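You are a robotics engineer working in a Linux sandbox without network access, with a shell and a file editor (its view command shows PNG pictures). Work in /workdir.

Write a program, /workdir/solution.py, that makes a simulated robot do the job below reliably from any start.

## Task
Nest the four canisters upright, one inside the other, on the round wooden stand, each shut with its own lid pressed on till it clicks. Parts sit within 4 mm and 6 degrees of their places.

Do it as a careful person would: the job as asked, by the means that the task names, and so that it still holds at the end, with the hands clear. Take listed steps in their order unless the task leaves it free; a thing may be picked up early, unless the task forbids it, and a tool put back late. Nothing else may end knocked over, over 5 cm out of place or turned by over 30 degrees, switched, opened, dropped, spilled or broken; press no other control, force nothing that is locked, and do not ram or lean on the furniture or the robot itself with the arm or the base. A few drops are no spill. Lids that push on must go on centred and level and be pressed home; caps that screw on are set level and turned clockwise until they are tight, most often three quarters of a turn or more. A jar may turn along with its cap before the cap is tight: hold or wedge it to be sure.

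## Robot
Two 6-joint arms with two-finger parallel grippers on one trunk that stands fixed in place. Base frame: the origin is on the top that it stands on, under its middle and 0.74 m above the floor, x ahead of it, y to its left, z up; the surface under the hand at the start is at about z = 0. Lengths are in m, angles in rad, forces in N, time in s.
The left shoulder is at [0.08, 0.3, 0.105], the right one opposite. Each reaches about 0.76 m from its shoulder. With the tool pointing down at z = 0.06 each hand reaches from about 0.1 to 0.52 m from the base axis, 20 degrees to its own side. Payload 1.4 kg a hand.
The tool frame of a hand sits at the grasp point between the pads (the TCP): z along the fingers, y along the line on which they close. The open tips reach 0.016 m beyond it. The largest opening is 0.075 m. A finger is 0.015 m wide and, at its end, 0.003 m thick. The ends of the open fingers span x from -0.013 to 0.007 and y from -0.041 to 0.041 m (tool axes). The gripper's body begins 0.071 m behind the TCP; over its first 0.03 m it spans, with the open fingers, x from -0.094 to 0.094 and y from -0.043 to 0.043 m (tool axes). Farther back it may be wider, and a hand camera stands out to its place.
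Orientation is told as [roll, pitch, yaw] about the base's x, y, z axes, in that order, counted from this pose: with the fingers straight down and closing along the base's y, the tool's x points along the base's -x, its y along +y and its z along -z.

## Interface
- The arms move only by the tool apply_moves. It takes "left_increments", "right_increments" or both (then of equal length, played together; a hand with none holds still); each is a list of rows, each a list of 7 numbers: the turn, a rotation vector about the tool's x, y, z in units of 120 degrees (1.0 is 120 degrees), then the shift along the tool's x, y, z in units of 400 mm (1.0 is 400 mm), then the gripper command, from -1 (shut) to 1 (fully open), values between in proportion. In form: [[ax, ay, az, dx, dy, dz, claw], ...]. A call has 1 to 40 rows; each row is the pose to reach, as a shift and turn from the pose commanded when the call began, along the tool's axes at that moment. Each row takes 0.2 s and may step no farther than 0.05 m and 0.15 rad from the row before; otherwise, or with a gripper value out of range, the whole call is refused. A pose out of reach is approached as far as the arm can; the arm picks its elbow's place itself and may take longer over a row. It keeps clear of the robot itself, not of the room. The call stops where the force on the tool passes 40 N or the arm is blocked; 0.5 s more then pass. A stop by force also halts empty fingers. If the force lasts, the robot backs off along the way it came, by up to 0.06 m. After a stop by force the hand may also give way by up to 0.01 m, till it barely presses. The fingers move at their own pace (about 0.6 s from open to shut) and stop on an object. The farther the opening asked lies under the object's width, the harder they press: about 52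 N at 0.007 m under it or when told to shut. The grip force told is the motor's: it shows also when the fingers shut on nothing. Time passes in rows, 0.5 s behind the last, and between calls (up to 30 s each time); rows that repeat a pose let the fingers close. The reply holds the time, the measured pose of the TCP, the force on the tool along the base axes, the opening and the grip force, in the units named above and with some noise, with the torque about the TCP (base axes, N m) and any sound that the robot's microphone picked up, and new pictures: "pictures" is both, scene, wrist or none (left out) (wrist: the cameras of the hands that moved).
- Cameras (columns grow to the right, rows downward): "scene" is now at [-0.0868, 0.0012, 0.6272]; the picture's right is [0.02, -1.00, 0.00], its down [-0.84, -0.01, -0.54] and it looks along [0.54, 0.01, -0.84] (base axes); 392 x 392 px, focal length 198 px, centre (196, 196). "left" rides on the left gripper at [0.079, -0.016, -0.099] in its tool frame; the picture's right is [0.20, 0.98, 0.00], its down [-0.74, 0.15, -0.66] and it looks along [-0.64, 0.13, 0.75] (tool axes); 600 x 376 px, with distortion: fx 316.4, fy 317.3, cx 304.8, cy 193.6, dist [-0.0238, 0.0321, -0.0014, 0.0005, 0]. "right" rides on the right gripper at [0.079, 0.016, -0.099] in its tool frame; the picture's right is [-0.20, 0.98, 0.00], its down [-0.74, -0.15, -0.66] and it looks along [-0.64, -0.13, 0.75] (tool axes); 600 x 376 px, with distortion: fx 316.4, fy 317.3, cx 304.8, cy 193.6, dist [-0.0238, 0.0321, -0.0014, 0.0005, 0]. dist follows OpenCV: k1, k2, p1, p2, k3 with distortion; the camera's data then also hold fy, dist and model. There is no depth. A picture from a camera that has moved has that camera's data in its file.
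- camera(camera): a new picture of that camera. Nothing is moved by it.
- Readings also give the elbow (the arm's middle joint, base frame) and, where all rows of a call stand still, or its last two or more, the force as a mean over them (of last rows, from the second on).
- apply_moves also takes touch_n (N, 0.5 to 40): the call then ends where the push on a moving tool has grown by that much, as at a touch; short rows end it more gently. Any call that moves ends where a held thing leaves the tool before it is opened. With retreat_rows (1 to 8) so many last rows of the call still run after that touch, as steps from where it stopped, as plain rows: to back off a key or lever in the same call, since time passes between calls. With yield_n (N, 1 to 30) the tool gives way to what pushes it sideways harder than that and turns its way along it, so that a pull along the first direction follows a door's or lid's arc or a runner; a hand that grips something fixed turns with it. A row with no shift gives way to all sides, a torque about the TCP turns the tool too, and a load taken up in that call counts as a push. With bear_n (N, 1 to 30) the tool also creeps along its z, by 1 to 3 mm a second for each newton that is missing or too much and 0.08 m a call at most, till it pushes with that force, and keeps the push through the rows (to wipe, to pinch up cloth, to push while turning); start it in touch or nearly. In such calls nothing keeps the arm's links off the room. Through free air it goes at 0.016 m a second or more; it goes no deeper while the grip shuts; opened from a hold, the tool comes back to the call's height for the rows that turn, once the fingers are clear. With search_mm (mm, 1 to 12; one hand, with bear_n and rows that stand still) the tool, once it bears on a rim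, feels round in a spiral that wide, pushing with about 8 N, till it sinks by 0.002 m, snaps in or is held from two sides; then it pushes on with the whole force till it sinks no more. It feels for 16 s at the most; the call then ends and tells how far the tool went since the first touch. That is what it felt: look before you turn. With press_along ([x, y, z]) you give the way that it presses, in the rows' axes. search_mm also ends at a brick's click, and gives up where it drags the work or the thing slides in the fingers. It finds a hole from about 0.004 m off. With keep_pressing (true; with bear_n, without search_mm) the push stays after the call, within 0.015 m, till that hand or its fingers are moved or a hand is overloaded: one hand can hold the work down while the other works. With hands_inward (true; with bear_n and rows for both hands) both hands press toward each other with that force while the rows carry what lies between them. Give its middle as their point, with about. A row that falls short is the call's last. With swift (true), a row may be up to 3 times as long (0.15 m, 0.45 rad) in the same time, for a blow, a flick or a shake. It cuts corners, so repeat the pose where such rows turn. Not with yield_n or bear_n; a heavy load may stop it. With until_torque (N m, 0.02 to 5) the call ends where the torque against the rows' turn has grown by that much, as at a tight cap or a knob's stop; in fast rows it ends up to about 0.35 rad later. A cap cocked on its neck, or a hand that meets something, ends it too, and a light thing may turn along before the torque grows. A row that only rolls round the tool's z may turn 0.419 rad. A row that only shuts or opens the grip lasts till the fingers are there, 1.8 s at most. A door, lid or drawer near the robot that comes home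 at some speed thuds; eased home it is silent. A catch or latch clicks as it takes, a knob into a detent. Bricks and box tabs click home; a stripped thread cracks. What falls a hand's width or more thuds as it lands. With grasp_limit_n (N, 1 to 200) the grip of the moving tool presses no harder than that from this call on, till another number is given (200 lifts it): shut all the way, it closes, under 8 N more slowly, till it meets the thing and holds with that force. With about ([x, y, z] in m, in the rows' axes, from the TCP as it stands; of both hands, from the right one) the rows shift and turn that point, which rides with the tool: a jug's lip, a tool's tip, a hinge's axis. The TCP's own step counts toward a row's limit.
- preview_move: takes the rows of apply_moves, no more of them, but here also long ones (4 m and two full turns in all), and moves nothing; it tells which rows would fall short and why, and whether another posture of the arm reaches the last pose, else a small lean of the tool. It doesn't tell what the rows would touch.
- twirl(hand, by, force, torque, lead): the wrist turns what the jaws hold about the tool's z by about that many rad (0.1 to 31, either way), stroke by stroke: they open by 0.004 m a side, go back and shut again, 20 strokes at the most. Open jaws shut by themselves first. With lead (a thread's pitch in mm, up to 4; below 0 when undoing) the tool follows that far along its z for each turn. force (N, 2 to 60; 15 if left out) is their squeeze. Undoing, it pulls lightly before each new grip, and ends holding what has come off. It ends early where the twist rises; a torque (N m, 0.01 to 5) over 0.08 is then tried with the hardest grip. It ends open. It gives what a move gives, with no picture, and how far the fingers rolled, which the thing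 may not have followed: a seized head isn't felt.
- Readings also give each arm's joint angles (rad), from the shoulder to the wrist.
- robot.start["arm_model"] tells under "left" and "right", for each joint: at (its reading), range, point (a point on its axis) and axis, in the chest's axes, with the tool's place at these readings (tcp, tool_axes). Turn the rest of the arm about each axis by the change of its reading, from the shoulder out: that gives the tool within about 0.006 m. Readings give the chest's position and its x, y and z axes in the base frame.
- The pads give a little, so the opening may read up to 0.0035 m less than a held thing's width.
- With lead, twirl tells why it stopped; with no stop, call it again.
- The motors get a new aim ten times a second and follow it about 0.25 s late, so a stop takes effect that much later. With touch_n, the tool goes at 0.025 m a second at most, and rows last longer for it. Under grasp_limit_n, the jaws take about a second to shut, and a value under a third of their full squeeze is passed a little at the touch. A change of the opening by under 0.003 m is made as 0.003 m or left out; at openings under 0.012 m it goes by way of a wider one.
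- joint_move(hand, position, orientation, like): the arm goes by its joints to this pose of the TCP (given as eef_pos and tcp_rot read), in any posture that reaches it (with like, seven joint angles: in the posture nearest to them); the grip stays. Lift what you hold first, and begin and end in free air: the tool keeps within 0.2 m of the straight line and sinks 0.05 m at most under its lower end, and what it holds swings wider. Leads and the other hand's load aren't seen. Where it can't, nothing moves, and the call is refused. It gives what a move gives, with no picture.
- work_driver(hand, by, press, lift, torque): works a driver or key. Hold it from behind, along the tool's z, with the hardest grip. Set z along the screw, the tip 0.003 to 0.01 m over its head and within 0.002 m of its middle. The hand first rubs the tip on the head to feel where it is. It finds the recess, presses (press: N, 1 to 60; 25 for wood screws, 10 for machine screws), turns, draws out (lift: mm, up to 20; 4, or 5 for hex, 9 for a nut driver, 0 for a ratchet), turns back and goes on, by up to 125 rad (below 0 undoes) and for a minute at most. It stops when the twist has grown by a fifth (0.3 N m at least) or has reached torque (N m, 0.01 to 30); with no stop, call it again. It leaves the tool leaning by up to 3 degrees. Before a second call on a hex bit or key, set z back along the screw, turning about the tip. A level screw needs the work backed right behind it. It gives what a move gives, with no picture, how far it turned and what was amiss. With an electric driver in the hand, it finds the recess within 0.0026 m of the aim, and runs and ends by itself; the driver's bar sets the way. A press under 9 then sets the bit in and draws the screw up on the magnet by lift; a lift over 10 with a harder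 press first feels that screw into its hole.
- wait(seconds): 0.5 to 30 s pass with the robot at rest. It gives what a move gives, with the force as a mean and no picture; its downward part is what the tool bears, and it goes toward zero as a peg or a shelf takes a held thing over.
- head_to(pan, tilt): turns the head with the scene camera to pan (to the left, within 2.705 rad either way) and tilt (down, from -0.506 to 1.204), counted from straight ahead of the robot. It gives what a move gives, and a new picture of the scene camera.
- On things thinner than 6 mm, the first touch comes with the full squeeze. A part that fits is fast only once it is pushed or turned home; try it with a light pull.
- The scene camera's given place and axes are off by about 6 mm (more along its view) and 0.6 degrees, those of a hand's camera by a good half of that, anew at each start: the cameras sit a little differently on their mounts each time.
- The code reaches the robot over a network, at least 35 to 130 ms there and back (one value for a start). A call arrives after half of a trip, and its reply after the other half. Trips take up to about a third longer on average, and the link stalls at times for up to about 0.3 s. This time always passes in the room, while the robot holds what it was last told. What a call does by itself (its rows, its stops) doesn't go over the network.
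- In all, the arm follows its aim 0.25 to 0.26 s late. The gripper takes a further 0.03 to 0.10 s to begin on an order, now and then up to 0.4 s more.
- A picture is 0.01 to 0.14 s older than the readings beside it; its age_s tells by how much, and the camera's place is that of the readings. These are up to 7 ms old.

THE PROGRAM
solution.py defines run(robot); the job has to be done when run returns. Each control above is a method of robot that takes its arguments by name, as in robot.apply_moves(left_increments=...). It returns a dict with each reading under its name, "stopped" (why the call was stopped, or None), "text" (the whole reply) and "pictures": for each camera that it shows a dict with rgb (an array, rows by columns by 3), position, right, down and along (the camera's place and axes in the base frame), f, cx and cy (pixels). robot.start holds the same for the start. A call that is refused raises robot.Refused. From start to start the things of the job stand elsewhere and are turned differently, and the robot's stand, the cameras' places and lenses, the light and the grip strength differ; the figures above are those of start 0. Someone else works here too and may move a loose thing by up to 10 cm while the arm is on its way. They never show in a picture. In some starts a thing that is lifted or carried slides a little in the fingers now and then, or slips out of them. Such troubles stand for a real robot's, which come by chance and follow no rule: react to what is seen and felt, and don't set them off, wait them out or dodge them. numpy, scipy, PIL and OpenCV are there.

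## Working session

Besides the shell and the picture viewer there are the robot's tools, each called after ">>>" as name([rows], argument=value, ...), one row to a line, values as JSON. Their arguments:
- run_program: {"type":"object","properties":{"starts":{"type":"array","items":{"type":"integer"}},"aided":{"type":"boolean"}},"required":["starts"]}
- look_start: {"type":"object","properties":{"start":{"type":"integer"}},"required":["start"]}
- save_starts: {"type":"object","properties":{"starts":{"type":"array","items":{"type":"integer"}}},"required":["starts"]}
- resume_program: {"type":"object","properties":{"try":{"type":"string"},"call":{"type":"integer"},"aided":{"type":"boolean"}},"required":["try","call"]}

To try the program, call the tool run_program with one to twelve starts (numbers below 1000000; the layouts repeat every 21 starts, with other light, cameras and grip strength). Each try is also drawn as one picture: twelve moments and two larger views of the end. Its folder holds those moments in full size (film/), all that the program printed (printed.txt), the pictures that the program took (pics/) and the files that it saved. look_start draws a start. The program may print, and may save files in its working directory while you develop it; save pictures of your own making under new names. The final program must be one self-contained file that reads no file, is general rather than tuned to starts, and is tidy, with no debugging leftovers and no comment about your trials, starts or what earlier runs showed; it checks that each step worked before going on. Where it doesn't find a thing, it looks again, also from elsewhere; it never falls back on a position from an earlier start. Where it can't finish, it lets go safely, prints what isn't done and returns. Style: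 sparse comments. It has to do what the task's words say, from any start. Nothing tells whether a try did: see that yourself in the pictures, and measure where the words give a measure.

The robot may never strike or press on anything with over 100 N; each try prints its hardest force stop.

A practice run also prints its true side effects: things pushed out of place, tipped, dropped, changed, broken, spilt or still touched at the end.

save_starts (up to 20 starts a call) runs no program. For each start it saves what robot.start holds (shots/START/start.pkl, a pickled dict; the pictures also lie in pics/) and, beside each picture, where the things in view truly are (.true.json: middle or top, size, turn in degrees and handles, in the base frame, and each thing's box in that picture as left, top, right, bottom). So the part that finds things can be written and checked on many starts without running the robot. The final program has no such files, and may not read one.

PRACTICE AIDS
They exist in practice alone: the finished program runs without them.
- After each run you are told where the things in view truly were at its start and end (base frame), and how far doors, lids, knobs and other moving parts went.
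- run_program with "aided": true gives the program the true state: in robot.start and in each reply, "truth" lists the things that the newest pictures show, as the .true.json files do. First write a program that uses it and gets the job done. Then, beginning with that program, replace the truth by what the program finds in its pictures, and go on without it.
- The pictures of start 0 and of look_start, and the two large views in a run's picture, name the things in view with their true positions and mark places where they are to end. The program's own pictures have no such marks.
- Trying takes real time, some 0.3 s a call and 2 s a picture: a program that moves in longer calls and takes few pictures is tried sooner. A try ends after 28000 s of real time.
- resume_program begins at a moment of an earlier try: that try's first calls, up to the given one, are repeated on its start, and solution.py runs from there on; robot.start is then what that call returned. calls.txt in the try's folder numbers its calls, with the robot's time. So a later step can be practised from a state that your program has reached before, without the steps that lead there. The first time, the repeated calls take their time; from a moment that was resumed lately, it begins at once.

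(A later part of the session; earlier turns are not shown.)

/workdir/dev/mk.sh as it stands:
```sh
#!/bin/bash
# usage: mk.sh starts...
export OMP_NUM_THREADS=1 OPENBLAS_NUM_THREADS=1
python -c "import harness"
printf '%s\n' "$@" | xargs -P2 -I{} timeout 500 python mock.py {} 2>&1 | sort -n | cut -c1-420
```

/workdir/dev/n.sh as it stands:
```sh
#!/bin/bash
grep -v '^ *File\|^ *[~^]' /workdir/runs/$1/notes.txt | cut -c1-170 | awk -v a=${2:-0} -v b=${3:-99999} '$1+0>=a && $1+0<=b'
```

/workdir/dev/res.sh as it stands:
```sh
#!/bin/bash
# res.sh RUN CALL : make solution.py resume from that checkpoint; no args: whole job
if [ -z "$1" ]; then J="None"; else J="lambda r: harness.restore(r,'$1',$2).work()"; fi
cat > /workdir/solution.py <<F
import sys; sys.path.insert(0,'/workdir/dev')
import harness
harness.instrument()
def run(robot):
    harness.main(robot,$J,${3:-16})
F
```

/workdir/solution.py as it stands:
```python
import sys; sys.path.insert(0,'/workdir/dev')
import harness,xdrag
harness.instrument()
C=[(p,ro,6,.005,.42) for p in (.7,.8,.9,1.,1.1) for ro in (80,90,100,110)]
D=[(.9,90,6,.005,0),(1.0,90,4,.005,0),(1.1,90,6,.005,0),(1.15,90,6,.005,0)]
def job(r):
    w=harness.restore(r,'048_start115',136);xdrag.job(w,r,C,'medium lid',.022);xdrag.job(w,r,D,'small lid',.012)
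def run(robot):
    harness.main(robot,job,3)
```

```bash
cd /workdir/dev; cat src/p2.py; sed -n 1,110p src/p1.py
```

```text
def finger_points(opening, sign, fractions):
    """Points along the four long edges of a finger, in the tool frame."""
    z, near, far, thick = (np.interp(fractions, range(4), column) for column in FINGER.T)
    return np.array([np.c_[x, sign * (opening / 2 + t), z] for x in (near, far) for t in (0 * thick, thick)])


def leeway(joints):
    return np.minimum(joints - JOINT_LOW, JOINT_HIGH - joints).min(-1)


class Arm:
    """One arm: its kinematics, its camera, and where it truly is."""

    def __init__(self, name, belief):
        self.name, self.belief = name, belief
        self.side = 1 if name == 'left' else -1
        self.mirror = np.array([1., self.side, 1.])
        self.base = BASE * self.mirror
        first = len(ERROR_SPREAD) * (self.side < 0)
        self.slot = slice(first, first + len(ERROR_SPREAD))
        self.joints, self.mount, self.trim, self.looked_from = np.zeros((4, 6))
        self.load = self.load_axes = self.errand = self.command = self.view = None
        self.grip, self.load_width, self.free_z, self.tries = FULL_OPENING, 0., 0., 0
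        self.parked = self.in_step = False

    def read(self, reply):
        axes = Rotation.from_euler('xyz', reply[self.name + '_tcp_rot']).as_matrix() @ DOWN
        self.trail([self.solve(np.array(reply[self.name + '_eef_pos']), axes)[0]], PLAY)
        self.opening = reply[self.name + '_gripper_width']

    def trail(self, postures, slack):
        """The base joint has play, so the arm follows only once that is taken up."""
        for posture in postures:
            self.joints = self.joints.clip(posture - slack, posture + slack)

    def heading(self, place):
        return np.arctan2(place[..., 1] - self.base[1], place[..., 0] - self.base[0])

    def reach(self, place):
        return norm((place - self.base)[..., :2])

    def solve(self, place, axes):
        """Joint angles for one or many tool poses, and the room that is left to the arm's limits."""
        axes = axes * np.outer(self.mirror, self.mirror)
        wrist = (place - self.base) * self.mirror + axes @ WRIST
        heading = np.arctan2(wrist[..., 1], wrist[..., 0])
        local = turn(-heading[..., None] * UP) @ axes @ DOWN
        pitch = np.arctan2(local[..., 0, 2], local[..., 2, 2])
        r = norm(wrist[..., :2]) - SHOULDER_R + WRIST_LINK * np.sin(pitch)
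        z = wrist[..., 2] - SHOULDER_Z + WRIST_LINK * np.cos(pitch)
        span = np.hypot(r, z)
        shoulder = np.arctan2(r, z) - np.arccos(
            np.clip((UPPER_ARM ** 2 + span ** 2 - FOREARM ** 2) / (2 * UPPER_ARM * span), -1, 1))
        elbow = np.pi + FOREARM_BEND - np.arccos(
            np.clip((UPPER_ARM ** 2 + FOREARM ** 2 - span ** 2) / (2 * UPPER_ARM * FOREARM), -1, 1))
        joints = np.stack([-heading, shoulder, elbow, np.pi + pitch - shoulder - elbow,
                           np.pi / 2 - np.arcsin(local[..., 1, 2].clip(-1, 1)),
                           np.arctan2(local[..., 1, 0], local[..., 1, 1])], -1)
        return joints, np.minimum(leeway(joints), 5 * (UPPER_ARM + FOREARM - span))

    def skeleton(self, joints):
        """A point on each joint's axis, the axes, and the tool's pose, for one or many postures."""
        first, shoulder, elbow, wrist, tilt, roll = np.moveaxis(joints, -1, 0)[..., None]
        x, y, z = np.eye(3)
        plane = turn(-first * z)
        upper = plane @ turn(shoulder * y)
        fore = plane @ turn((shoulder + elbow - FOREARM_BEND) * y)
        link = plane @ turn((shoulder + elbow + wrist - np.pi) * y)
        hand = link @ turn((tilt - np.pi / 2) * x)
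        tool = hand @ turn(roll * z) @ DOWN
        points = np.cumsum([0 * plane @ z, plane @ [SHOULDER_R, 0, SHOULDER_Z], UPPER_ARM * upper @ z,
                            FOREARM * fore @ z, -WRIST_LINK * link @ z, 0 * plane @ z, -tool @ WRIST], 0)
        points = points * self.mirror + self.base
        axes = np.array([-plane @ z] + [plane @ y] * 3 + [link @ x, hand @ z]) * self.mirror * self.side
        return points[:6], axes, (points[6], tool * np.outer(self.mirror, self.mirror))

    def give(self, joints, force, at=np.zeros(3)):
        """How far the command must lead the joints for a force at a point of the tool frame."""
        points, axes, (place, tool) = self.skeleton(joints)
        return np.moveaxis(np.cross(axes, place + tool @ at - points) @ force, 0, -1) / STIFFNESS

    def sag(self, joints):
        if not self.load:
            return self.give(joints, .5 * UP)
        middle = self.load_axes @ (self.belief.mean[self.load.slot][:3] + self.load.top / 2 * UP)
        return self.give(joints, .5 * UP) + self.give(joints, self.load.weight * UP, middle)

    def lag(self):
        return self.command - self.joints - self.sag(self.joints)

    def error_basis(self, joints):
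        """How each of the errors shifts and turns the tool."""
        points, axes, (place, tool) = self.skeleton(joints)

        def shift(direction):
            return np.concatenate([direction + 0 * place, 0 * place], -1)

        def twist(direction, about):
            return np.concatenate([np.cross(direction, place - about), direction + 0 * place], -1)

        by_joint = np.concatenate([np.cross(axes, place - points), axes], -1)
        upper, fore = np.diff(points[1:4], axis=0)
        masses = [(points[1] + upper / 2, 12), (points[2] + fore / 2, 10), ((points[4] + place) / 2, 11),
                  (place, self.load.weight if self.load else 0)]
        flexes = [by_joint[i] * sum(load * np.cross(axes[i], points[i] - at)[..., 2:] for at, load in masses[i - 1:])
                  for i in (1, 2, 3)]
        gains = by_joint * np.moveaxis(joints - [0, .3, 1.5, 1.2, 1.57, 0], -1, 0)[..., None]
        tool_axes = np.moveaxis(tool, -1, 0)
        return np.stack([*map(shift, np.eye(3)), *(twist(axis, self.base) for axis in np.eye(3)), *by_joint[1:],
                         *gains, *flexes, shift(upper), shift(fore), twist(upper / UPPER_ARM, points[1]),
                         twist(fore / FOREARM, points[2]), twist(np.cross(axes[0], axes[1]), points[1]),
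                         *map(shift, tool_axes), *(twist(axis, place) for axis in tool_axes),
                         *[shift(0 * UP)] * 3], -1)

    def error(self, joints):
        return np.split(self.error_basis(joints) @ self.belief.mean[self.slot], 2, -1)

    def pose(self, joints=None):
        """Where the tool truly is, now or at other readings."""
        joints = self.joints if joints is None else joints
        (place, axes), (shift, twist) = self.skeleton(joints)[2], self.error(joints)
        return place + shift, turn(twist) @ axes

    def posture(self, places, axes, rounds=3):
        """What the joints read when the tool truly is at these poses, and the room left to their limits."""
        joints, room = self.solve(places, axes)
        for _ in range(rounds):
            shift, twist = self.error(joints)
            joints, room = self.solve(places - shift, turn(-twist) @ axes)
        return joints, room

    def state(self, place, axes):
        """A pose as heading, reach, height, yaw against the heading, outward pitch and sideways tilt."""
        heading = self.heading(place)
        tilt, pitch, yaw = Rotation.from_matrix(turn(-heading * UP) @ axes @ DOWN).as_euler('xyz')
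        return np.array([heading, self.reach(place), place[2], yaw, -pitch, tilt])

    def poses(self, states):
        heading, reach, z, yaw, pitch, tilt = states.T
        axes = Rotation.from_euler('xyz', np.stack([tilt, -pitch, heading + yaw], -1)).as_matrix() @ DOWN
        return self.base + ring(reach, z, heading), axes

    def lookout(self, heading, reach, z):
        """The posture at this place whose tool points down most steeply."""
        states = np.array([[heading, reach, z, 0, pitch, 0] for pitch in np.arange(.1, .9, .03)])
        joints, room = self.posture(*self.poses(states), 1)
        return joints[np.argmax(room > .07)]

    def load_frame(self):
        place, axes = self.pose()
        return place, axes @ self.load_axes

    def hold(self):
        """How the hand holds its load."""
        state = self.belief.mean[self.load.slot]
        level = turn(-np.r_[state[3:], 0])
        return Hold(self.load, -level @ state[:3], level @ self.load_axes.T, self.opening, self.opening)

    def aim(self, view, pose=None):
        """Puts the view's camera where it is believed to be."""
        place, axes = pose or self.pose()
        view.eye = place + axes @ ((CAMERA_AT + self.mount[:3]) * self.mirror)
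        view.axes = axes @ (turn(self.mount[3:]) @ turn(CAMERA_TURN) * np.outer(self.mirror, [self.side, 1, 1]))
        view.lens = np.zeros(3) if pose else self.belief.mean[self.slot][-3:]

    def mask_fingers(self, view):
        self.aim(view, (np.zeros(3), np.eye(3)))
        view.blind[:] = 0
        for sign in (-1, 1):
            for section in range(3):
                view.cover(view.blind, finger_points(self.opening, sign, [section, section + 1]).reshape(-1, 3), 5)
        view.cover(view.blind, np.mgrid[-60:9:68, -70:71:140, -90:-58:31].reshape(3, -1).T * MM, 6)

    def calibrate_mount(self, views):
        """Finds how the camera sits on the hand from the outline of the fully open fingers."""
        points, tangents = [], []
        for sign in (-1, 1):
            for edge, stop in ((1, 1.95), (2, 1.8)):
                fractions = np.linspace(.05, stop, 18)
                line = finger_points(FULL_OPENING, sign, fractions)[edge]
                points.append(line)
                tangents.append(finger_points(FULL_OPENING, sign, fractions + .01)[edge] - line)
            points.append(finger_points(FULL_OPENING, sign, [0])[:2].mean(0))
            tangents.append([[0, MM, 0]])
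        points, tangents = np.vstack(points), 1e3 * np.vstack(tangents)
        tool = np.zeros(3), np.eye(3)
        view = views[0]
        self.mount = np.zeros(6)
        self.aim(view, tool)
        normals = view.normals(points, tangents)
        shifts = np.mgrid[-8:9, -8:9, -8:9].reshape(3, -1).T * 1.5 * MM
        pixels = view.project(points - shifts[:, None] * self.mirror)
        score = 0
        for each in views:
            grey = cv2.GaussianBlur(np.log(each.light), (0, 0), 1.6).mean(2)
            slope = abs((view.read(np.dstack(np.gradient(grey)[::-1]), pixels) * normals).sum(-1))
            score = score + (slope / (slope + .02)).mean(1)
        self.mount[:3] = shifts[score.argmax()]
        stiffness = np.diag(np.repeat([3 * MM, .005], 3) ** -2.)
        for reach in (4, 3, 2, 1.5, 1, 1):
            self.aim(view, tool)
            pixels, normals = view.project(points), view.normals(points, tangents)
            offsets, scores = np.array([each.nearest_edges(pixels, normals, reach) for each in views]).swapaxes(0, 1)
            by_shift = view.by_shift(points, normals)
            rows = np.c_[-by_shift * self.mirror, np.cross(by_shift, points - view.eye) * self.mirror * self.side]
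            weighted = rows.T * 4 / len(views)
            self.mount += np.linalg.solve(weighted * scores.sum(0) @ rows + stiffness,
                                          weighted @ (scores * offsets).sum(0) - stiffness @ self.mount)

    def links(self, joints):
        """Spheres along the arm's links: their middles and radii."""
        points, _, (place, tool) = self.skeleton(joints)
        grip = place + tool @ [WRIST[0], 0, -.11]
        parts = [(points[0], points[1], 3, .05), (points[1], points[2], 9, .036), (points[2], points[3], 8, .05),
                 (points[3], points[4], 3, .042), (points[4], grip, 3, .034)]
        middles = np.concatenate([np.linspace(a, b, count, axis=-2) for a, b, count, _ in parts], -2)
        return middles, np.concatenate([[radius] * count for _, _, count, radius in parts])

    def hand(self, opening):
        """Spheres that stand for the fingers, the gripper's body and the camera, in the tool frame."""
        fingers = [finger_points(opening, sign, np.r_[0, .33, .67, 1:2:.25, 2, 3]).reshape(-1, 3) for sign in (-1, 1)]
        body = np.mgrid[-84:-3:20, -33:34:22, -91:-71:19].reshape(3, -1).T * MM
        camera = CAMERA_AT * self.mirror
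        stalk = np.linspace(camera, [WRIST[0], 0, -.14], 6)[1:]
        middles = np.vstack(fingers + [body, stalk, camera])
        return middles, np.r_[np.zeros(2 * len(fingers[0])), [10 * MM] * (len(body) + len(stalk)), 21 * MM]


"""Nests four lidded canisters on the wooden stand, working from the inside out.

The head camera finds things roughly. The hand cameras fit their outlines, and one Kalman filter
learns from these fits both where the things are and how far the arms' readings are off.
"""
from contextlib import suppress
from itertools import permutations, product

import cv2
import numpy as np
from scipy.sparse import csr_matrix
from scipy.sparse.csgraph import dijkstra
from scipy.spatial import ConvexHull
from scipy.spatial.transform import Rotation

MM = 1e-3
UP = np.array([0., 0., 1.])
DOWN = np.diag([-1., 1., -1.])
NOWHERE = np.array([9., 9., 0.])

# name: colour, radius, height, weight in N
THINGS = {
    'stand': ('wood', 98 * MM, 22 * MM, 0.),
    'flour canister': ('yellow', 78 * MM, 123 * MM, 1.5),
    'sugar canister': ('orange', 62 * MM, 96 * MM, 1.),
    'coffee canister': ('green', 46 * MM, 69 * MM, .5),
    'tea canister': ('brown', 30 * MM, 42 * MM, .2),
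    'large lid': ('cream', 82 * MM, 28 * MM, .6),
    'medium lid': ('cream', 66 * MM, 28 * MM, .4),
    'small lid': ('cream', 50 * MM, 28 * MM, .25),
    'tiny lid': ('cream', 34 * MM, 28 * MM, .1),
}
STEPS = [('tiny lid', 'tea canister'), ('tea canister', 'coffee canister'), ('small lid', 'coffee canister'),
         ('coffee canister', 'sugar canister'), ('medium lid', 'sugar canister'), ('flour canister', 'stand'),
         ('sugar canister', 'flour canister'), ('large lid', 'flour canister')]
WALL, FLOOR = 2 * MM, 4 * MM
SKIRT, OVERLAP, KNOB_R = 12 * MM, 8 * MM, 11 * MM
RECESS_R, RECESS_Z = 80 * MM, 10 * MM
# The edges: which way they face (outward, upward), then in mm how much wider and higher they are than
# nominal and their rounding, where they show when they face the camera, and their weights in both cases
EDGES = {
    'lid': ((1, 1), (-.55, -.75, .65), (-.7, -1.05), (1, 1)),
    'skirt': ((1, -1), (.3, -.2, .35), (0, 0), (.4, 0)),
    'held lid': ((1, 1), (-.55, -.75, .65), (-.7, -1.05), (1, .5)),
    'held skirt': ((1, -1), (.3, -.2, .35), (0, 0), (1, 0)),
    'knob': ((1, 1), (1.55, 0, 1.85), (1.55, -1.), (.2, .2)),
    'rim': ((1, 1), (-.1, .3, 1.15), (-.15, 0), (.9, .3)),
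    'mouth': ((-1, 1), (-.15, .35, .7), (-.2, .85), (.9, .3)),
    'stand': ((1, 1), (-.85, -.95, 1.65), (-1., -1.95), (1, 1)),
    'recess': ((-1, 1), (.35, .25, 0), (.25, .45), (.6, .6)),
    'foot': ((1, -1), (0, 0, 3.), (0, 0), (0, 0)),
}

# The left arm; the right one is its mirror image.
BASE = np.array([.06, .3, 0.])
SHOULDER_R, SHOULDER_Z = .02, .105
UPPER_ARM, FOREARM, FOREARM_BEND, WRIST_LINK = .264, .25224, .2402, .074
WRIST = np.array([-.044, 0., -.1662])
JOINT_LOW = np.array([-2.2, -1.3, .27, -1.52, .06, -2.03])
JOINT_HIGH = np.array([2.2, 2., 3.03, 1.52, 3.08, 2.03])
STIFFNESS = np.array([80., 80., 80., 10., 10., 10.])
PLAY = np.array([.0024, 0, 0, 0, 0, 0])
STICTION = np.array([.005, 9, 9, 9, 9, 9])
LEVERS = np.array([.45, .45, .35, .25, .17, .1])
BLOCKED = np.array([.04, .05, .05, .09, .09, .09])
FULL_OPENING = 75 * MM
ROOMY, TIGHT = 28 * MM, 10 * MM
HOVER, HOP = 40 * MM, 8 * MM
DRAG_FORCE, DRAG_OPENING = 6., 5 * MM
PINCHED = .75
MOST_CALLS = 800
# Cross-sections of a finger: z, near x, far x, thickness
FINGER = np.array([[15.3, 6, -7.3, 2.5], [-11.5, 6.2, -26.4, 7.3], [-52, 6.3, -55, 24], [-62, 6.3, -62, 24]]) * MM
FINGER_TAPER = .17
CAMERA_AT = np.array([79., -16.3, -98.6]) * MM
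CAMERA_TURN = np.array([-.5998, -.4883, 1.304])
# Expected size of the errors: base shift and tilt, joint offsets and gains, flex, link lengths and
# twists, tool shift and turn, focal length and picture centre
ERROR_SPREAD = np.r_[.008, .004, .003, [.02] * 3, [.03] * 5, [.008] * 6, [.003] * 3, [.004] * 2, [.005] * 3,
                     [.001] * 3, [.008] * 3, .005, 3., 3.]


class Trouble(Exception):
    """A step did not go as planned."""


def turn(vector):
    return Rotation.from_rotvec(vector).as_matrix()


def turn_of(matrix):
    return Rotation.from_matrix(matrix).as_rotvec()


def norm(vectors):
    return np.linalg.norm(vectors, axis=-1)


def ramp(value, low, high):
    return np.clip((value - low) / (high - low), 0, 1)


def ring(radius, z, angles):
    return np.stack([radius * np.cos(angles), radius * np.sin(angles), z + 0 * angles], -1)


def around(count):
    return np.arange(count) * 2 * np.pi / count
```

```bash
cd /workdir/dev; cat mock.py; cat far4.py; cat harness.py; ./mk.sh 10 14 5 11
```

```text
"""Kinematic mock: perfect perception, teleporting things; tests the planner."""
from harness import *
import harness,json
class MockRobot:
    class Refused(Exception): pass
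    def __init__(s,start): s.start=start
def layout(s):
    T={KEY[t['name'].split()[0]]:np.array(t['centre'])*[1,1,0] for t in json.load(open(f'/workdir/shots/{s}/pics/000_scene.true.json'))['things']}
    return T
_nm=Planner.next_move
def _next(P,*a):
    m=_nm(P,*a)
    if m and P.is_bold and len(a)==2: BOLD.append(1)
    return m
Planner.next_move=_next;BOLD=[]
class Mock(Worker):
    def __init__(s,seed,T):
        st=pickle.load(open(f'/workdir/shots/{seed%21}/start.pkl','rb'))
        super().__init__(MockRobot(st));s.notes=[];s.seed=seed;s.T=T;s.fails=0
        for a in s.arms: a.view=View(st['pictures'][a.name])
    def survey(s):
        for n,p in s.T.items(): s.belief.put(s.things[n],p,.001);s.things[n].confirmed=True
        for a in s.arms:
            a.joints=a.command=a.lookout(1.65*a.side,.22,.21);a.parked=a.in_step=True
        s.planner.table=[s.belief.place(t)+ring(t.radius,0,around(16)) for t in s.belief.present]+[a.base for a in s.arms]
    def drive(s,arm,j):
        room=leeway(j)
        if room.min()<-.005: s.notes.append('ROOM%.3f'%room.min())
        arm.joints=arm.command=j[-1];return 0*j[-1]
    def bear_down(s,arm,f): s.sounds+='snap'
    def get_in_step(s,arm): arm.in_step=True
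    def set_grip(s,arm,o,f=0): arm.grip=o;arm.opening=o if o else s.w
    def travel(s,arm,*goals):
        try: super().travel(arm,*goals)
        except Trouble:
            st=np.array([arm.state(*arm.pose()),arm.state(*arm.pose(goals[0]))])
            s.notes.append('NOWAY %s %s %s %s %s'%(sys._getframe(1).f_code.co_name,arm.name,st.round(2).tolist(),s.planner.clearance(arm,*arm.poses(st),arm.opening,arm.load and arm.hold()).round(3).tolist(),arm.load and arm.load.name));raise SystemError
    def snapshot(s,arm): return None
    def glance(s,*a): return 0
    def observe(s,arm,reply,things,reach=0): return {t:True for t in things}
    def find_all(s): pass
    def use(s,arm):
        super().use(arm)
    def advance(s,*a):
        try: super().advance(*a)
        except Trouble as e:
            for a in s.arms: a.view=None
            pickle.dump({k:v for k,v in s.__dict__.items() if k not in('robot','first_view')},open('/tmp/stuck%d.pkl'%s.seed,'wb'))
            raise SystemError('STUCK '+str(e))
    def land(s,arm,seat,yaw,goal,h):
        t=arm.load;super().land(arm,seat,yaw,goal,h);s.belief.put(t,goal,.001)
    def grasp(s,arm,hold,yaw,rise):
        s.w=hold.width;s.notes.append('%s:%s/%.2f'%(arm.name[0],hold.thing.name[:3],hold.pitch));super().grasp(arm,hold,yaw,rise)
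    def drag(s,arm,hold,yaw,spot):
        s.w=0;s.notes.append(('%s:'+('DRAG' if hold.stroke<1 else 'HOOK')+' %s/%.2f>(%.2f,%.2f)')%(arm.name[0],hold.thing.name[:3],hold.pitch,*spot[:2]));super().drag(arm,hold,yaw,spot);s.belief.put(hold.thing,spot,.001);hold.thing.confirmed=True
    def send(s,arm,j,**k): arm.joints=arm.command=j[-1]-arm.give(j[-1],-3*UP)
    def fetch(s,*a): super().fetch(*a);s.notes[-1]+='FETCH'
    def deliver(s,arm,seat):
        if not isinstance(seat,Thing): s.notes[-1]+='>(%.2f,%.2f)'%tuple(seat[:2])
        super().deliver(arm,seat)
def shuffle(T,seed):
    "someone moves one thing by up to 10 cm"
    r=np.random.default_rng(seed);names=[n for n in T if n!='stand']
    while True:
        n=r.choice(names);a=r.uniform(0,7);p=T[n]+r.uniform(.05,.1)*np.array([np.cos(a),np.sin(a),0])
        if all(norm(p-q)>THINGS[n][1]+THINGS[m][1]+.01 for m,q in T.items() if m!=n) and min(norm(abs(p)-BASE)-.08,norm(p)-.08)>THINGS[n][1] and p[0]>.05: T[n]=p;return n
def jitter(T,seed):
    r=np.random.default_rng(seed)
    for n in list(T)*2:
        for _ in range(200):
            p=T[n]+np.r_[r.normal(0,.025,2),0]
            if all(norm(p-q)>THINGS[n][1]+THINGS[m][1]+.02 for m,q in T.items() if m!=n) and min(norm(abs(p)-BASE)-.08,norm(p)-.08)>THINGS[n][1] and p[0]>.05 and norm(abs(p)-BASE)<(.5 if n=='stand' else .77 if 'lid' in n else .74): T[n]=p;break
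    return ''
if __name__=='__main__':
    for s in map(int,sys.argv[1:]):
        T=layout(s%21);moved=jitter(T,s) if s>=1000 else shuffle(T,s) if s>20 else ''
        w=Mock(s,T);t0=time.time()
        try: w.work()
        except (Trouble,SystemError) as e: w.notes.append('TROUBLE '+str(e))
        print(s,'OK ' if not w.undone() else 'FAIL',moved[:3],'BOLD'*len(BOLD),' '.join(w.notes),'%.0fs'%(time.time()-t0),flush=True)
from harness import *
np.set_printoptions(precision=0,suppress=True,linewidth=200)
w=Worker.__new__(Worker);d,T=pickle.load(open('/workdir/runs/%s/ck_%s.pkl'%tuple(sys.argv[1:3]),'rb'));w.__dict__.update(d);upgrade(w)
P=w.planner;B=w.belief;thing=w.undone()[0][0];arm=w.nearest_arm(thing);place=B.place(thing)
allp=list(B.present);print(thing.name,arm.reach(place),[(t.name[:3],B.place(t)[:2].round(2).tolist()) for t in B.present])
for hold in Hold.far_choices(thing):
        yaw=arm.heading(place);l=np.arange(0,.06,.01);path=np.vstack([place+HOVER/2*UP,place-ring(l,0,yaw+0*l)])
        places,axes=hold.tool(path,np.full(len(path),yaw))
        out=[];room=arm.posture(places,axes,1)[1].min()
        if room<0: continue
        for t in allp:
            if t is thing: continue
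            B.present=[thing,t];g=P.clearance(arm,places,axes,hold.opening,hold,(thing,))
            B.present=[thing];g0=P.clearance(arm,places,axes,hold.opening,hold,(thing,))
            if g.min()<g0.min()-1e-6: out.append('%s %.0f@%d'%(t.name[:3],g.min()*1e3,g.argmin()))
        B.present=allp
        print('%.2f'%hold.pitch,'room %.3f'%room,'alone %.0f@%d'%(g0.min()*1e3,g0.argmin()),out)
"""Development wrapper: records calls, prints belief against truth."""
import pickle,time,sys,traceback
SRC=''.join(open(f'/workdir/dev/src/p{i}.py').read() for i in (1,2,3,4))
import types,os,linecache
if not os.path.exists('/workdir/dev/all.py') or open('/workdir/dev/all.py').read()!=SRC: open('/workdir/dev/all.py','w').write(SRC)
if os.environ.get('SUBS'):
    for a,b in eval(open('/workdir/dev/subs.py').read())[os.environ['SUBS']]: assert a in SRC,a;SRC=SRC.replace(a,b)
nest=sys.modules['nest']=types.ModuleType('nest');G=nest.__dict__
exec(compile(SRC,'/workdir/dev/all.py','exec'),G);globals().update({k:v for k,v in G.items() if not k.startswith('__')})
np.set_printoptions(precision=1,suppress=True,linewidth=200)
KEY={'wooden':'stand','flour':'flour canister','sugar':'sugar canister','coffee':'coffee canister','tea':'tea canister','large':'large lid','medium':'medium lid','small':'small lid','tiny':'tiny lid'}
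class Rec:
    def __init__(s,robot):
        s.r=robot;s.start=robot.start;s.Refused=robot.Refused;s.log=[('start',{},robot.start)];s.T={};s.upd(robot.start);s.pics=0
    def upd(s,r):
        for t in r.get('truth',[]):
            k=t['name'].split()[0]
            if k in KEY: s.T[KEY[k]]=t
    def __getattr__(s,n):
        if n=='preview_move': return s.r.preview_move
        def f(**k):
            r=getattr(s.r,n)(**k);s.log.append((n,k,r));s.upd(r);s.pics+=len(r.get('pictures') or ())
            if r.get('stopped') or r.get('heard'): say('   !',r.get('stopped'),r.get('heard'))
            if 'out of reach' in r['text']: say('   ! short',r['text'].split('as far as the arm can:')[1].split('\n')[0][:120])
            return r
        return f
    def save(s):
        L=[]
        for n,k,r in s.log:
            r=dict(r);r['text']=r.get('text','').split('time_s')[0][:400]
            r['pictures']={c:dict(p,rgb=cv2.imencode('.png',p['rgb'])[1]) for c,p in (r.get('pictures') or {}).items()}
            L.append((n,k,r))
        pickle.dump(L,open('log.pkl','wb'))
REC=[None];OUT=[]
def say(*a): OUT.append('%3d '%(BASE_CALL[0]+len(REC[0].log)-1)+' '.join(map(str,a)))
def short(x):
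    if isinstance(x,(Thing,Arm)): return x.name.replace(' canister','')
    if isinstance(x,Hold): return '%s p%.2f x%.0f y%.0f'%(short(x.thing),x.pitch,x.offset[0]*1e3,x.offset[1]*1e3)
    if isinstance(x,np.ndarray): return str((x*1e3).round(1))
    if isinstance(x,float): return '%.3f'%x
    if isinstance(x,(list,tuple)): return '[%d]'%len(x)
    return str(x)
def wrap(cls,name,after=None,before=True):
    f=getattr(cls,name)
    def g(self,*a,**k):
        if before: say(name,*map(short,a))
        try: o=f(self,*a,**k)
        except Trouble as e:
            if not getattr(e,'told',0): say('   TROUBLE in',name,e);e.told=1
            raise
        if after: after(self,o,*a)
        return o
    setattr(cls,name,g)
def foot(n):
    t=REC[0].T[n];return np.array([*t['centre'][:2],t['foot_top_z'][0]])
def rel(w,a,b):
    T=REC[0].T
    if a.name in T and b.name in T:
        return 'true %s tilt %s'%(short(foot(a.name)-foot(b.name)),T[a.name]['tilt'])
    return ''
def after_observe(w,o,arm,view,*a):
    for t in o:
        if o[t] is False and t.name in REC[0].T: say('    MISS',short(t),FITS.get(t.name),'off by %.0f'%(norm(w.belief.place(t)-foot(t.name))*1e3))
        if o[t] and t.seat and o.get(t.seat) and not t.holder and sys._getframe(2).f_code.co_name=='centre': say('    check',short(t),rel(w,t,t.seat),'believed',short(w.belief.place(t)-w.belief.place(t.seat)))
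    say('    see',' '.join('%s%s%s'%(t.name[:3],{True:'+',False:'-',None:'?'}[r],FITS.get(t.name,'')) for t,r in o.items() if r is not None or t.name in FITS));FITS.clear();BEST.clear()
FITS={};BEST={}
def after_fit(b,o,t,*a):
    if o and o[3]+.3*o[4]>BEST.get(t.name,-9):
        BEST[t.name]=o[3]+.3*o[4];FITS[t.name]='%d/%d/%.1f'%(o[3]*100,o[4]*100,norm(o[0][:3])*1e3)
def after_search(w,o,*a):
    say('    found',[(t.name[:3],int(norm((w.belief.place(t)-foot(t.name))[:2])*1e3) if t.name in REC[0].T else '') for t in w.belief.present if t.found and not t.confirmed])
def after_lower(w,h,arm,seat,*a):
    say('    rests at',short(h),'held tilt',short(w.belief.mean[arm.load.slot][3:]),'w %.1f'%(arm.opening*1e3))
def after_deliver(w,o,arm,seat):
    if isinstance(seat,Thing):
        if seat.lid: say('    shut',short(seat))
    checkpoint(w)
def after_pick(w,o,arm,hold,yaw):
    say('    held',short(w.belief.mean[hold.thing.slot]),'planned',short(-hold.offset),'w %.1f'%(arm.opening*1e3),'lag',short(arm.lag()))
STATES=[]
def bare(w):
    V=[a.view for a in w.arms]
    for a in w.arms: a.view=None
    d=pickle.dumps(({k:v for k,v in w.__dict__.items() if k not in('robot','first_view')},REC[0].T))
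    for a,v in zip(w.arms,V): a.view=v
    return d
def keep_states():
    f=Worker.observe
    def g(w,arm,reply,*a):
        i=[i for i,l in enumerate(REC[0].log) if l[2] is reply][0]
        STATES.append((i,arm.name,sys._getframe(3).f_code.co_name,bare(w)));return f(w,arm,reply,*a)
    Worker.observe=g
SP=[]
def after_follow(b,o,t,view):
    (pl,sc),(_,st)=SP[-2:];err=norm((b.place(t)-foot(t.name))[:2])*1e3 if t.name in REC[0].T else -1
    if o: say('    => MOVED',short(t),'%.2f/%.2f err %.0f'%(sc,st,err))
    elif sc>st+.05 or err>20: say('    stays',short(t),'%.2f/%.2f err %.0f'%(sc,st,err))
def instrument():
    keep_states()
    wrap(Belief,'spot',lambda b,o,*a:SP.append(o),False);wrap(Belief,'follow',after_follow,False)
    for n in ('sweep','inspect','park','lose','advance','drag','fetch'): wrap(Worker,n)
    wrap(Worker,'pick',after_pick);wrap(Worker,'deliver',after_deliver);wrap(Worker,'let_go',lambda w,o,arm:say('    let go',short(o-w.belief.place(arm.errand)) if isinstance(arm.errand,Thing) else ''),False);wrap(Worker,'grasp',before=False);wrap(Worker,'centre',lambda w,o,t,seat:(t.in_place and say('    =>',short(t),rel(w,t,seat).replace('true ',''),'nudges',t.nudges),checkpoint(w)),False);wrap(Worker,'unload');wrap(Worker,'survey',lambda w,o:checkpoint(w));wrap(Worker,'search',after_search)
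    wrap(Worker,'observe',after_observe,False);wrap(Belief,'fit',after_fit,False)
    wrap(Driver,'bear_down',lambda w,o,arm,f:say('    bear',f,'z %.1f'%(arm.pose()[0][2]*1e3),short(arm.pose()[0][:2]),o[arm.name+'_contact_force']),False)
def main(robot,job=None,tail=12):
    REC[0]=r=Rec(robot);t0=time.time();c0=time.process_time()
    try: (job or G['run'])(r)
    except Exception: say('Traceback',' < '.join('%s:%d'%(f.name,f.lineno) for f in traceback.extract_tb(sys.exc_info()[2])[::-1] if f.name!='g'),repr(sys.exc_info()[1]))
    say('calls',len(r.log),'pics',r.pics,'real %.0f cpu %.0f'%(time.time()-t0,time.process_time()-c0))
    r.save();pickle.dump(STATES,open('states.pkl','wb'));open('notes.txt','w').write('\n'.join(OUT)+'\n')
    K=[' '.join(l.replace('TROUBLE in','T').replace('canister','').replace('tilt 0','').split())[:110] for l in OUT if 'TROUBLE' in l or '=>' in l or ('!' in l and 'snap' not in l and 'left the' not in l) or 'Traceback' in l or ' calls ' in l]
    K=[l for k,l in enumerate(K) if k==0 or l.split()[1:]!=K[k-1].split()[1:]];print('; '.join(K[-tail:]))
def load(path):
    L=pickle.load(open(path,'rb'))
    for n,k,r in L:
        for p in r['pictures'].values(): p['rgb']=cv2.imdecode(p['rgb'],1)
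    return L

def checkpoint(w):
    open('ck_%d.pkl'%(BASE_CALL[0]+len(REC[0].log)-1),'wb').write(bare(w))
BASE_CALL=[0]
def restore(robot,run,call):
    w=Worker.__new__(Worker);d,T=pickle.load(open(f'/workdir/runs/{run}/ck_{call}.pkl','rb'));w.__dict__.update(d);w.robot=robot
    robot.T={**T,**robot.T};BASE_CALL[0]=call;w.take(robot.start);w.sounds='';w.calls=call;w.planner.__dict__.setdefault('steepest',1.);upgrade(w)
    for a in w.arms: a.__dict__={**Arm(a.name,w.belief).__dict__,**a.__dict__}
    for t in w.things.values(): t.__dict__={**Thing(t.name,0).__dict__,**t.__dict__}
    for a in w.arms:
        p=dict(pickle.load(open('/workdir/shots/0/start.pkl','rb'))['pictures'][a.name]);a.view=View(p)
    return w

def upgrade(w):
    P=w.planner;P.__dict__.pop('tight',0);P.__dict__.setdefault('is_bold',False);P.__dict__.setdefault('under_hands',[np.array([.396,.296,0]),np.array([.396,-.296,0])])
    if isinstance(P.table,np.ndarray):
        from scipy.spatial import HalfspaceIntersection
        P.table=[np.r_[p,0] for p in HalfspaceIntersection(P.table,np.array([.15,0.])).intersections]
5 OK    r:tea/0.05>(0.32,0.00) l:tin/0.20 l:tea/0.20 r:sma/0.46>(0.34,0.02) l:sma/0.05 l:cof/0.33 r:med/0.20 l:HOOK lar/0.90>(0.57,0.05) r:flo/0.20 r:sug/0.60 l:lar/0.60>(0.28,0.02) r:lar/0.33 27s
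10 OK    r:tea/0.05>(0.22,0.04) l:tin/0.05 l:tea/0.05 r:DRAG sma/0.75>(0.61,-0.57) r:sma/0.74>(0.18,0.06) l:sma/0.05 r:cof/0.46 r:med/0.46 r:flo/0.20 r:sug/0.60 r:lar/0.60 23s
11 OK    r:tea/0.90FETCH>(0.44,-0.36) r:tin/0.60 r:tea/0.05 r:HOOK sma/0.90>(0.63,-0.29) r:sma/0.60 r:cof/0.33 r:med/0.33 r:flo/0.20 r:sug/0.60 r:lar/0.33 22s
14 OK    r:tea/0.74>(0.18,0.04) l:tin/0.05 r:tea/0.05 r:sug/0.05>(0.16,0.06) r:DRAG sma/1.05>(0.78,-0.42) r:DRAG sma/0.85>(0.73,-0.41) r:HOOK sma/0.85>(0.61,-0.39) r:sma/0.60 l:cof/0.33 r:med/0.46 r:flo/0.20 r:sug/0.60 r:lar/0.33 40s
```

```bash
cd /workdir/dev; sed -i "s/print('%.2f'%hold.pitch,/print('%.2f'%hold.pitch,'drag' if hold.stroke<1 else 'hook',/" far4.py; python far4.py 048_start115 136; cat xdrag.py | head -60
```

```text
small lid 0.6604588559234204 [('sta', [0.42, -0.25]), ('flo', [0.2, -0.42]), ('sug', [0.24, -0.13]), ('cof', [0.34, 0.13]), ('tea', [0.34, 0.13]), ('lar', [0.55, -0.03]), ('med', [0.55, -0.44]), ('sma', [0.65, -0.59])]
0.70 hook room 0.020 alone 34@1 ['flo -26@0']
0.70 drag room 0.270 alone 22@1 ['flo 11@1']
0.70 hook room 0.026 alone 34@1 ['flo -28@0']
0.70 drag room 0.275 alone 22@1 ['flo 7@1']
0.75 hook room 0.071 alone 34@1 ['flo -9@0']
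0.75 drag room 0.327 alone 22@1 ['flo 13@1', 'med 19@6']
0.75 hook room 0.076 alone 34@1 ['flo -11@0']
0.75 drag room 0.332 alone 22@1 ['flo 9@1']
0.80 hook room 0.123 alone 34@1 ['flo -3@1']
0.80 drag room 0.383 alone 22@1 ['flo 15@1', 'med 15@5']
0.80 hook room 0.128 alone 34@1 ['flo -6@1']
0.80 drag room 0.387 alone 22@1 ['flo 11@1']
0.85 hook room 0.172 alone 34@1 ['flo 0@1']
0.85 drag room 0.436 alone 22@1 ['flo 16@1', 'med 11@5']
0.85 hook room 0.177 alone 34@1 ['flo -2@1']
0.85 drag room 0.440 alone 22@1 ['flo 12@1']
0.90 hook room 0.219 alone 34@1 ['flo 3@1']
0.90 drag room 0.487 alone 22@1 ['flo 17@1', 'med 6@5']
0.90 hook room 0.223 alone 34@1 ['flo 1@1']
0.90 drag room 0.491 alone 22@1 ['flo 13@1']
0.95 hook room 0.263 alone 33@1 ['flo 5@1', 'med 30@6']
0.95 drag room 0.516 alone 22@1 ['flo 17@1', 'med 2@5']
0.95 hook room 0.267 alone 33@1 ['flo 2@1']
0.95 drag room 0.510 alone 22@1 ['flo 13@1']
1.00 hook room 0.303 alone 29@1 ['flo 6@1', 'med 26@5']
1.00 drag room 0.513 alone 22@1 ['flo 17@1', 'med -2@5']
1.00 hook room 0.306 alone 29@1 ['flo 2@1']
1.00 drag room 0.507 alone 22@1 ['flo 13@1']
1.05 hook room 0.338 alone 25@1 ['flo 6@1', 'med 21@6']
1.05 drag room 0.510 alone 22@1 ['flo 17@1', 'med -7@5']
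1.05 hook room 0.341 alone 25@1 ['flo 3@1']
1.05 drag room 0.504 alone 22@1 ['flo 13@1']
1.10 hook room 0.368 alone 20@1 ['flo 6@1', 'med 17@5']
1.10 drag room 0.506 alone 22@1 ['flo 17@1', 'med -11@5']
1.10 hook room 0.370 alone 20@1 ['flo 2@1']
1.10 drag room 0.500 alone 22@1 ['flo 13@1', 'med 21@6']
1.15 hook room 0.390 alone 15@1 ['flo 5@1', 'med 12@5']
1.15 drag room 0.502 alone 22@1 ['flo 16@1', 'med -15@5']
1.15 hook room 0.391 alone 15@1 ['flo 2@1']
1.15 drag room 0.496 alone 22@1 ['flo 12@1', 'med 19@5']
1.20 hook room 0.401 alone 10@1 ['flo 3@1', 'med 8@6']
1.20 drag room 0.498 alone 18@1 ['flo 15@1', 'med -15@5']
1.20 hook room 0.402 alone 10@1 ['flo 1@1']
1.20 drag room 0.492 alone 18@1 ['flo 11@1']
from harness import *
import harness
def job(w,r,cases,name='small lid',L=14*MM):
    thing=w.things[name];arm=w.nearest_arm(thing);w.use(arm);first=True
    for pitch,roll,force,opening,frac in cases:
        axes=turn([0,-pitch,0])@DOWN@turn(np.radians(roll)*UP)
        corners=np.vstack([finger_points(max(opening,0),s,[0]).reshape(-1,3) for s in (-1,1)])@axes.T
        low=corners[corners[:,2]<corners[:,2].min()+.5*MM].mean(0)
        hold=Hold(thing,(np.array([-frac*thing.radius,0,SKIRT]) if frac>0 else np.array([KNOB_R+4*MM*np.tan(pitch+.17),0,thing.top-4*MM]))-low,axes,opening,0.)
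        yaw=arm.heading(w.belief.place(thing))
        try:
            if first: w.approach(arm,hold,yaw,HOVER/2);w.back_off(arm);first=False
            w.set_grip(arm,opening)
            start=w.belief.place(thing)
            w.travel(arm,arm.posture(*hold.tool(start+20*MM*UP,yaw))[0])
            w.glide(arm,*hold.tool(start,yaw)[::-1])
            t0=foot(name);w.bear_down(arm,force);tip0=arm.pose()[0]
            out=[]
            for a,b in ((0,-L),(-L,0 if frac>0 else -2*L)):
                path=start+ring(a+(b-a)*eased(2),0,yaw+0*eased(2))
                postures=arm.posture(*hold.tool(path,np.full(len(path),yaw)))[0]
                push=force*(.5*ring(np.sign(b-a),0,yaw)-UP)
                rep=w.send(arm,postures+arm.sag(postures)+arm.give(postures,push),pictures='wrist')
                d=ring(1,0,yaw)
                out.append('%.0f/%.0f'%((arm.pose()[0]-tip0)@d*1e3,(foot(name)-t0)@d*1e3))
            w.belief.mean[thing.slot][:2]+=(foot(name)-t0)[:2]
            w.ease_off(arm);w.back_off(arm)
            print(pitch,roll,force,opening,frac,'g%.0f'%rep[arm.name+'_grip_force'],*out)
        except Trouble as e:
            print(pitch,roll,force,'T',str(e)[:60]);w.back_off(arm)
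```

```bash
cd /workdir/dev; ./res.sh; cat ../solution.py
```

```text
import sys; sys.path.insert(0,'/workdir/dev')
import harness
harness.instrument()
def run(robot):
    harness.main(robot,None,16)
```

>>> run_program(starts=[115,119,116,131], aided=true)

```text
start 115: the program ran to its end; ended at 1260 s after 688 calls; force stops 0; side effects: none; picture: runs/052_start115/film.png
truly, at the start (base frame, m): wooden stand middle [0.425, -0.25, 0.011], turned 90.0 degrees; flour canister middle [0.203, -0.42, 0.062], turned -9.0 degrees; sugar canister middle [0.242, -0.125, 0.048], turned 91.0 degrees; coffee canister middle [0.341, 0.131, 0.035], turned -128.0 degrees; tea canister middle [0.29, -0.576, 0.021], turned -149.0 degrees; large canister lid middle [0.559, -0.025, 0.014], turned 22.0 degrees; medium canister lid middle [0.551, -0.439, 0.014], turned -4.0 degrees; small canister lid middle [0.656, -0.59, 0.014], turned 8.0 degrees; tiny canister lid middle [0.49, 0.209, 0.014], turned -16.0 degrees
truly, at the end (base frame, m): wooden stand middle [0.425, -0.25, 0.011], turned 90.0 degrees; flour canister middle [0.425, -0.248, 0.072], turned 42.0 degrees; coffee canister middle [0.426, -0.249, 0.052], turned -178.0 degrees; large canister lid middle [0.425, -0.248, 0.139], turned -3.0 degrees; medium canister lid middle [0.425, -0.249, 0.116], turned -20.0 degrees; small canister lid middle [0.426, -0.249, 0.093], turned 68.0 degrees
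136 => tea [0. 0. 4.] nudges 0; 374 => coffee [0. 0. 4.] nudges 0; 435 => flour [ 2. 0. 10.] nudges 0; 463 => sugar [-1. 0. 4.] nudges 0; 475 T pick the large lid slipped out; 513 T deliver the large lid did not click; 630 => flour [ 0. 2. 10.] nudges 0; 632 calls 633 pics 144 real 953 cpu 78

start 119: the program ran to its end; ended at 1195 s after 597 calls; force stops 0; side effects: none; picture: runs/052_start119/film.png
truly, at the start (base frame, m): wooden stand middle [0.407, -0.159, 0.011], turned 135.0 degrees; flour canister middle [0.418, -0.505, 0.062], turned -138.0 degrees; sugar canister middle [0.243, -0.307, 0.048], turned -24.0 degrees; coffee canister middle [0.168, -0.107, 0.035], turned -57.0 degrees; tea canister middle [0.591, -0.56, 0.021], turned 138.0 degrees; large canister lid middle [0.341, 0.085, 0.014], turned 51.0 degrees; medium canister lid middle [0.612, -0.241, 0.014], turned 58.0 degrees; small canister lid middle [0.825, -0.394, 0.014], turned -131.0 degrees; tiny canister lid middle [0.195, 0.181, 0.014], turned 39.0 degrees
truly, at the end (base frame, m): wooden stand middle [0.407, -0.159, 0.011], turned 135.0 degrees; flour canister middle [0.405, -0.16, 0.072], turned -69.0 degrees; sugar canister middle [0.405, -0.16, 0.062], turned -21.0 degrees; coffee canister middle [0.406, -0.159, 0.052], turned -101.0 degrees; large canister lid middle [0.405, -0.16, 0.139], turned 20.0 degrees; medium canister lid middle [0.405, -0.16, 0.116], turned 74.0 degrees; small canister lid middle [0.406, -0.159, 0.093], turned -146.0 degrees
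194 => tea [1. 0. 4.] nudges 0; 427 => coffee [0. 1. 4.] nudges 0; 496 => flour [-2. -1. 10.] nudges 0; 526 => sugar [0. 0. 4.] nudges 0; 565 => flour [-2. -1. 10.] nudges 0; 566 calls 567 pics 146 real 886 cpu 105

start 116: the program ran to its end; ended at 850 s after 419 calls; force stops 0; side effects: none; picture: runs/052_start116/film.png
truly, at the start (base frame, m): wooden stand middle [0.424, -0.213, 0.011], turned -137.0 degrees; flour canister middle [0.312, -0.459, 0.062], turned -140.0 degrees; sugar canister middle [0.212, -0.166, 0.048], turned 138.0 degrees; coffee canister middle [0.152, 0.002, 0.035], turned 163.0 degrees; tea canister middle [0.741, -0.571, 0.021], turned -26.0 degrees; large canister lid middle [0.354, 0.055, 0.014], turned 15.0 degrees; medium canister lid middle [0.541, -0.408, 0.014], turned -42.0 degrees; small canister lid middle [0.745, -0.333, 0.014], turned 166.0 degrees; tiny canister lid middle [0.088, 0.117, 0.014], turned 87.0 degrees
truly, at the end (base frame, m): wooden stand middle [0.424, -0.213, 0.011], turned -137.0 degrees; flour canister middle [0.426, -0.213, 0.072], turned -96.0 degrees; sugar canister middle [0.425, -0.213, 0.062], turned 150.0 degrees; coffee canister middle [0.427, -0.214, 0.052], turned 123.0 degrees; large canister lid middle [0.426, -0.213, 0.139], turned -22.0 degrees; medium canister lid middle [0.425, -0.213, 0.116], turned -16.0 degrees; small canister lid middle [0.427, -0.214, 0.093], turned 179.0 degrees; tiny canister lid middle [0.428, -0.214, 0.07], turned 65.0 degrees
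147 => tea [1. 1. 4.] nudges 0; 238 => coffee [ 1. -1. 4.] nudges 0; 308 => flour [ 2. 0. 10.] nudges 0; 353 => sugar [-1. 0. 4.] nudges 1; 392 => flour [ 2. 0. 10.] nudges 0; 394 calls 395 pics 99 real 678 cpu 62

start 131: the program ran to its end; ended at 971 s after 455 calls; force stops 0; side effects: none; picture: runs/052_start131/film.png
truly, at the start (base frame, m): wooden stand middle [0.459, -0.156, 0.011], turned 0.0 degrees; flour canister middle [0.314, -0.404, 0.062], turned -62.0 degrees; sugar canister middle [0.166, -0.075, 0.048], turned -144.0 degrees; coffee canister middle [0.389, 0.183, 0.035], turned 80.0 degrees; tea canister middle [0.396, -0.593, 0.021], turned 80.0 degrees; large canister lid middle [0.678, 0.001, 0.014], turned -76.0 degrees; medium canister lid middle [0.505, -0.335, 0.014], turned 0.0 degrees; small canister lid middle [0.559, -0.484, 0.014], turned -180.0 degrees; tiny canister lid middle [0.523, 0.171, 0.014], turned 23.0 degrees
truly, at the end (base frame, m): wooden stand middle [0.459, -0.156, 0.011], turned 0.0 degrees; flour canister middle [0.461, -0.156, 0.072], turned -42.0 degrees; large canister lid middle [0.461, -0.156, 0.139], turned -131.0 degrees
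141 => tea [0. 1. 4.] nudges 0; 245 => coffee [ 1. -1. 4.] nudges 0; 334 => flour [ 2. 0. 10.] nudges 0; 361 => sugar [-1. 0. 4.] nudges 0; 428 => flour [ 2. 0. 10.] nudges 0; 430 calls 431 pics 108 real 726 cpu 71
```

```bash
cd /workdir/dev; ./n.sh 052_start115 136 300 | grep -v '^ *[0-9]* *see\|bear' | head -60; echo ....; ./n.sh 052_start115 463 640 | grep -v 'bear' | cut -c1-140 | head -90
```

```text
136     check tea true [0. 0. 4.] tilt 0 believed [-0.2  0.3  4. ]
136     => tea [0. 0. 4.] tilt 0 nudges 0
136 advance small lid coffee
136 park left
139 drag right small lid p0.80 x-40 y0 -0.458 [ 607.2 -569.7    0. ]
210 inspect small lid
210 park left
213 advance small lid coffee
213 park left
214     stays flour 0.21/-1.00 err 9
214 drag right small lid p0.75 x-40 y0 -0.465 [ 589.8 -565.9    0. ]
283 inspect small lid
283 park left
286 advance small lid coffee
286 park left
287     stays flour 0.20/-1.00 err 9
287 pick right small lid p0.86 x-9 y-0 -0.121
299     stays flour 0.15/-1.00 err 9
299     held [  9.9   0.2 -26.9   1.6  -0.5] planned [  9.1   0.  -30. ] w 22.7 lag [ -4.6 -14.   -1.9  10.1  -3.2  -1.9]
299 deliver right [180.  60.   0.]
....
463     check sugar true [-1.  0.  4.] tilt 0 believed [-0.1 -0.4  4. ]
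463     see sug+79/94/0.4 flo+69/90/1.1
463     => sugar [-1.  0.  4.] tilt 0 nudges 0
463 advance large lid flour
463 park left
464     stays stand 0.10/-1.00 err 7
464 pick right large lid p0.60 x-7 y-0 0.506
467     see lar+66/92/1.3
471     see lar+62/79/0.4
475    ! stopped in row 7 (right hand): the held thing left the tool; the commanded pose is now the measured one None
475    TROUBLE in pick the large lid slipped out
476 inspect large lid
476 park left
478     see lar+69/93/1.9
478 advance large lid flour
478 park left
479     stays stand 0.10/-1.00 err 7
479     stays large lid 0.10/-1.00 err 5
479 pick right large lid p0.60 x-7 y-0 0.508
482     see lar+65/92/1.3
485     see lar+61/79/0.5
490     see lar+65/63/0.8
491     stays stand 0.11/-1.00 err 7
491     held [  6.6  -0.1 -30.4   0.2  -1.4] planned [  6.6   0.  -31.5] w 22.7 lag [  2.9 -13.6   4.4   5.7   0.1   1.8]
491 deliver right flour
493     see lar+66/71/0.0 sug+68/86/1.2 flo+74/63/0.7
495     see lar+68/65/4.3 sug+69/89/0.9 flo+73/74/2.8
500     see lar+69/61/0.0
513    TROUBLE in deliver the large lid did not click
514 unload right
514 deliver right flour
516     see lar+68/73/0.2 sug+70/87/0.7 flo+74/80/0.3
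518     see lar+60/58/0.1 sug+68/86/1.3 flo+72/72/0.8
524     see lar+69/60/0.0
540    TROUBLE in deliver the large lid did not click
541 unload right
541 deliver right flour
543     see lar+64/67/0.3 sug+71/88/1.0 flo+76/76/0.9
545     see lar+60/57/0.1 sug+66/87/0.8 flo+72/74/1.4
551     see lar+68/60/0.0
562    TROUBLE in deliver the large lid did not click
563 unload right
563 deliver right flour
565     see lar+66/71/0.4 sug+72/87/1.4 flo+75/78/1.0
567     see lar+60/55/0.1 sug+70/86/1.0 flo+73/65/2.0
572     see lar+69/60/0.0
584    TROUBLE in deliver the large lid did not click
585 unload right
585 deliver right [340. -20.   0.]
587     see lar+67/91/0.1
590     let go [-78.3 231.   -8.3]
592 advance large lid flour
592 park left
593     stays stand 0.09/-1.00 err 7
593     stays large lid 0.09/-1.00 err 4
593 pick right large lid p0.20 x-3 y-0 0.784
596     see lar+66/92/0.9
599     see lar+66/92/0.3
603     see lar+66/92/0.3
604     stays stand 0.10/-1.00 err 7
604     held [  3.4  -0.1 -29.9   0.5   0.8] planned [  2.5   0.  -31.7] w 22.7 lag [  3.9 -11.1  -6.2   5.7   7.1   3.3]
604 deliver right flour
606     see lar+68/82/0.0 sug+74/90/1.4 flo+63/75/6.9
608     see lar+62/27/0.3 flo+64/82/2.6
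612     see lar+65/30/0.0
623    ! None snap
626     let go [ -0.    0.2 114.4]
628     shut flour
628 advance flour stand
628 park left
630     check flour true [ 0.  2. 10.] tilt 0 believed [-0.4  1.9 10. ]
630     see flo+68/68/2.0 sta+66/29/0.7
630     => flour [ 0.  2. 10.] tilt 0 nudges 0
630 park left
630 park right
632 park left
632 park right
632 calls 633 pics 144 real 953 cpu 78
```

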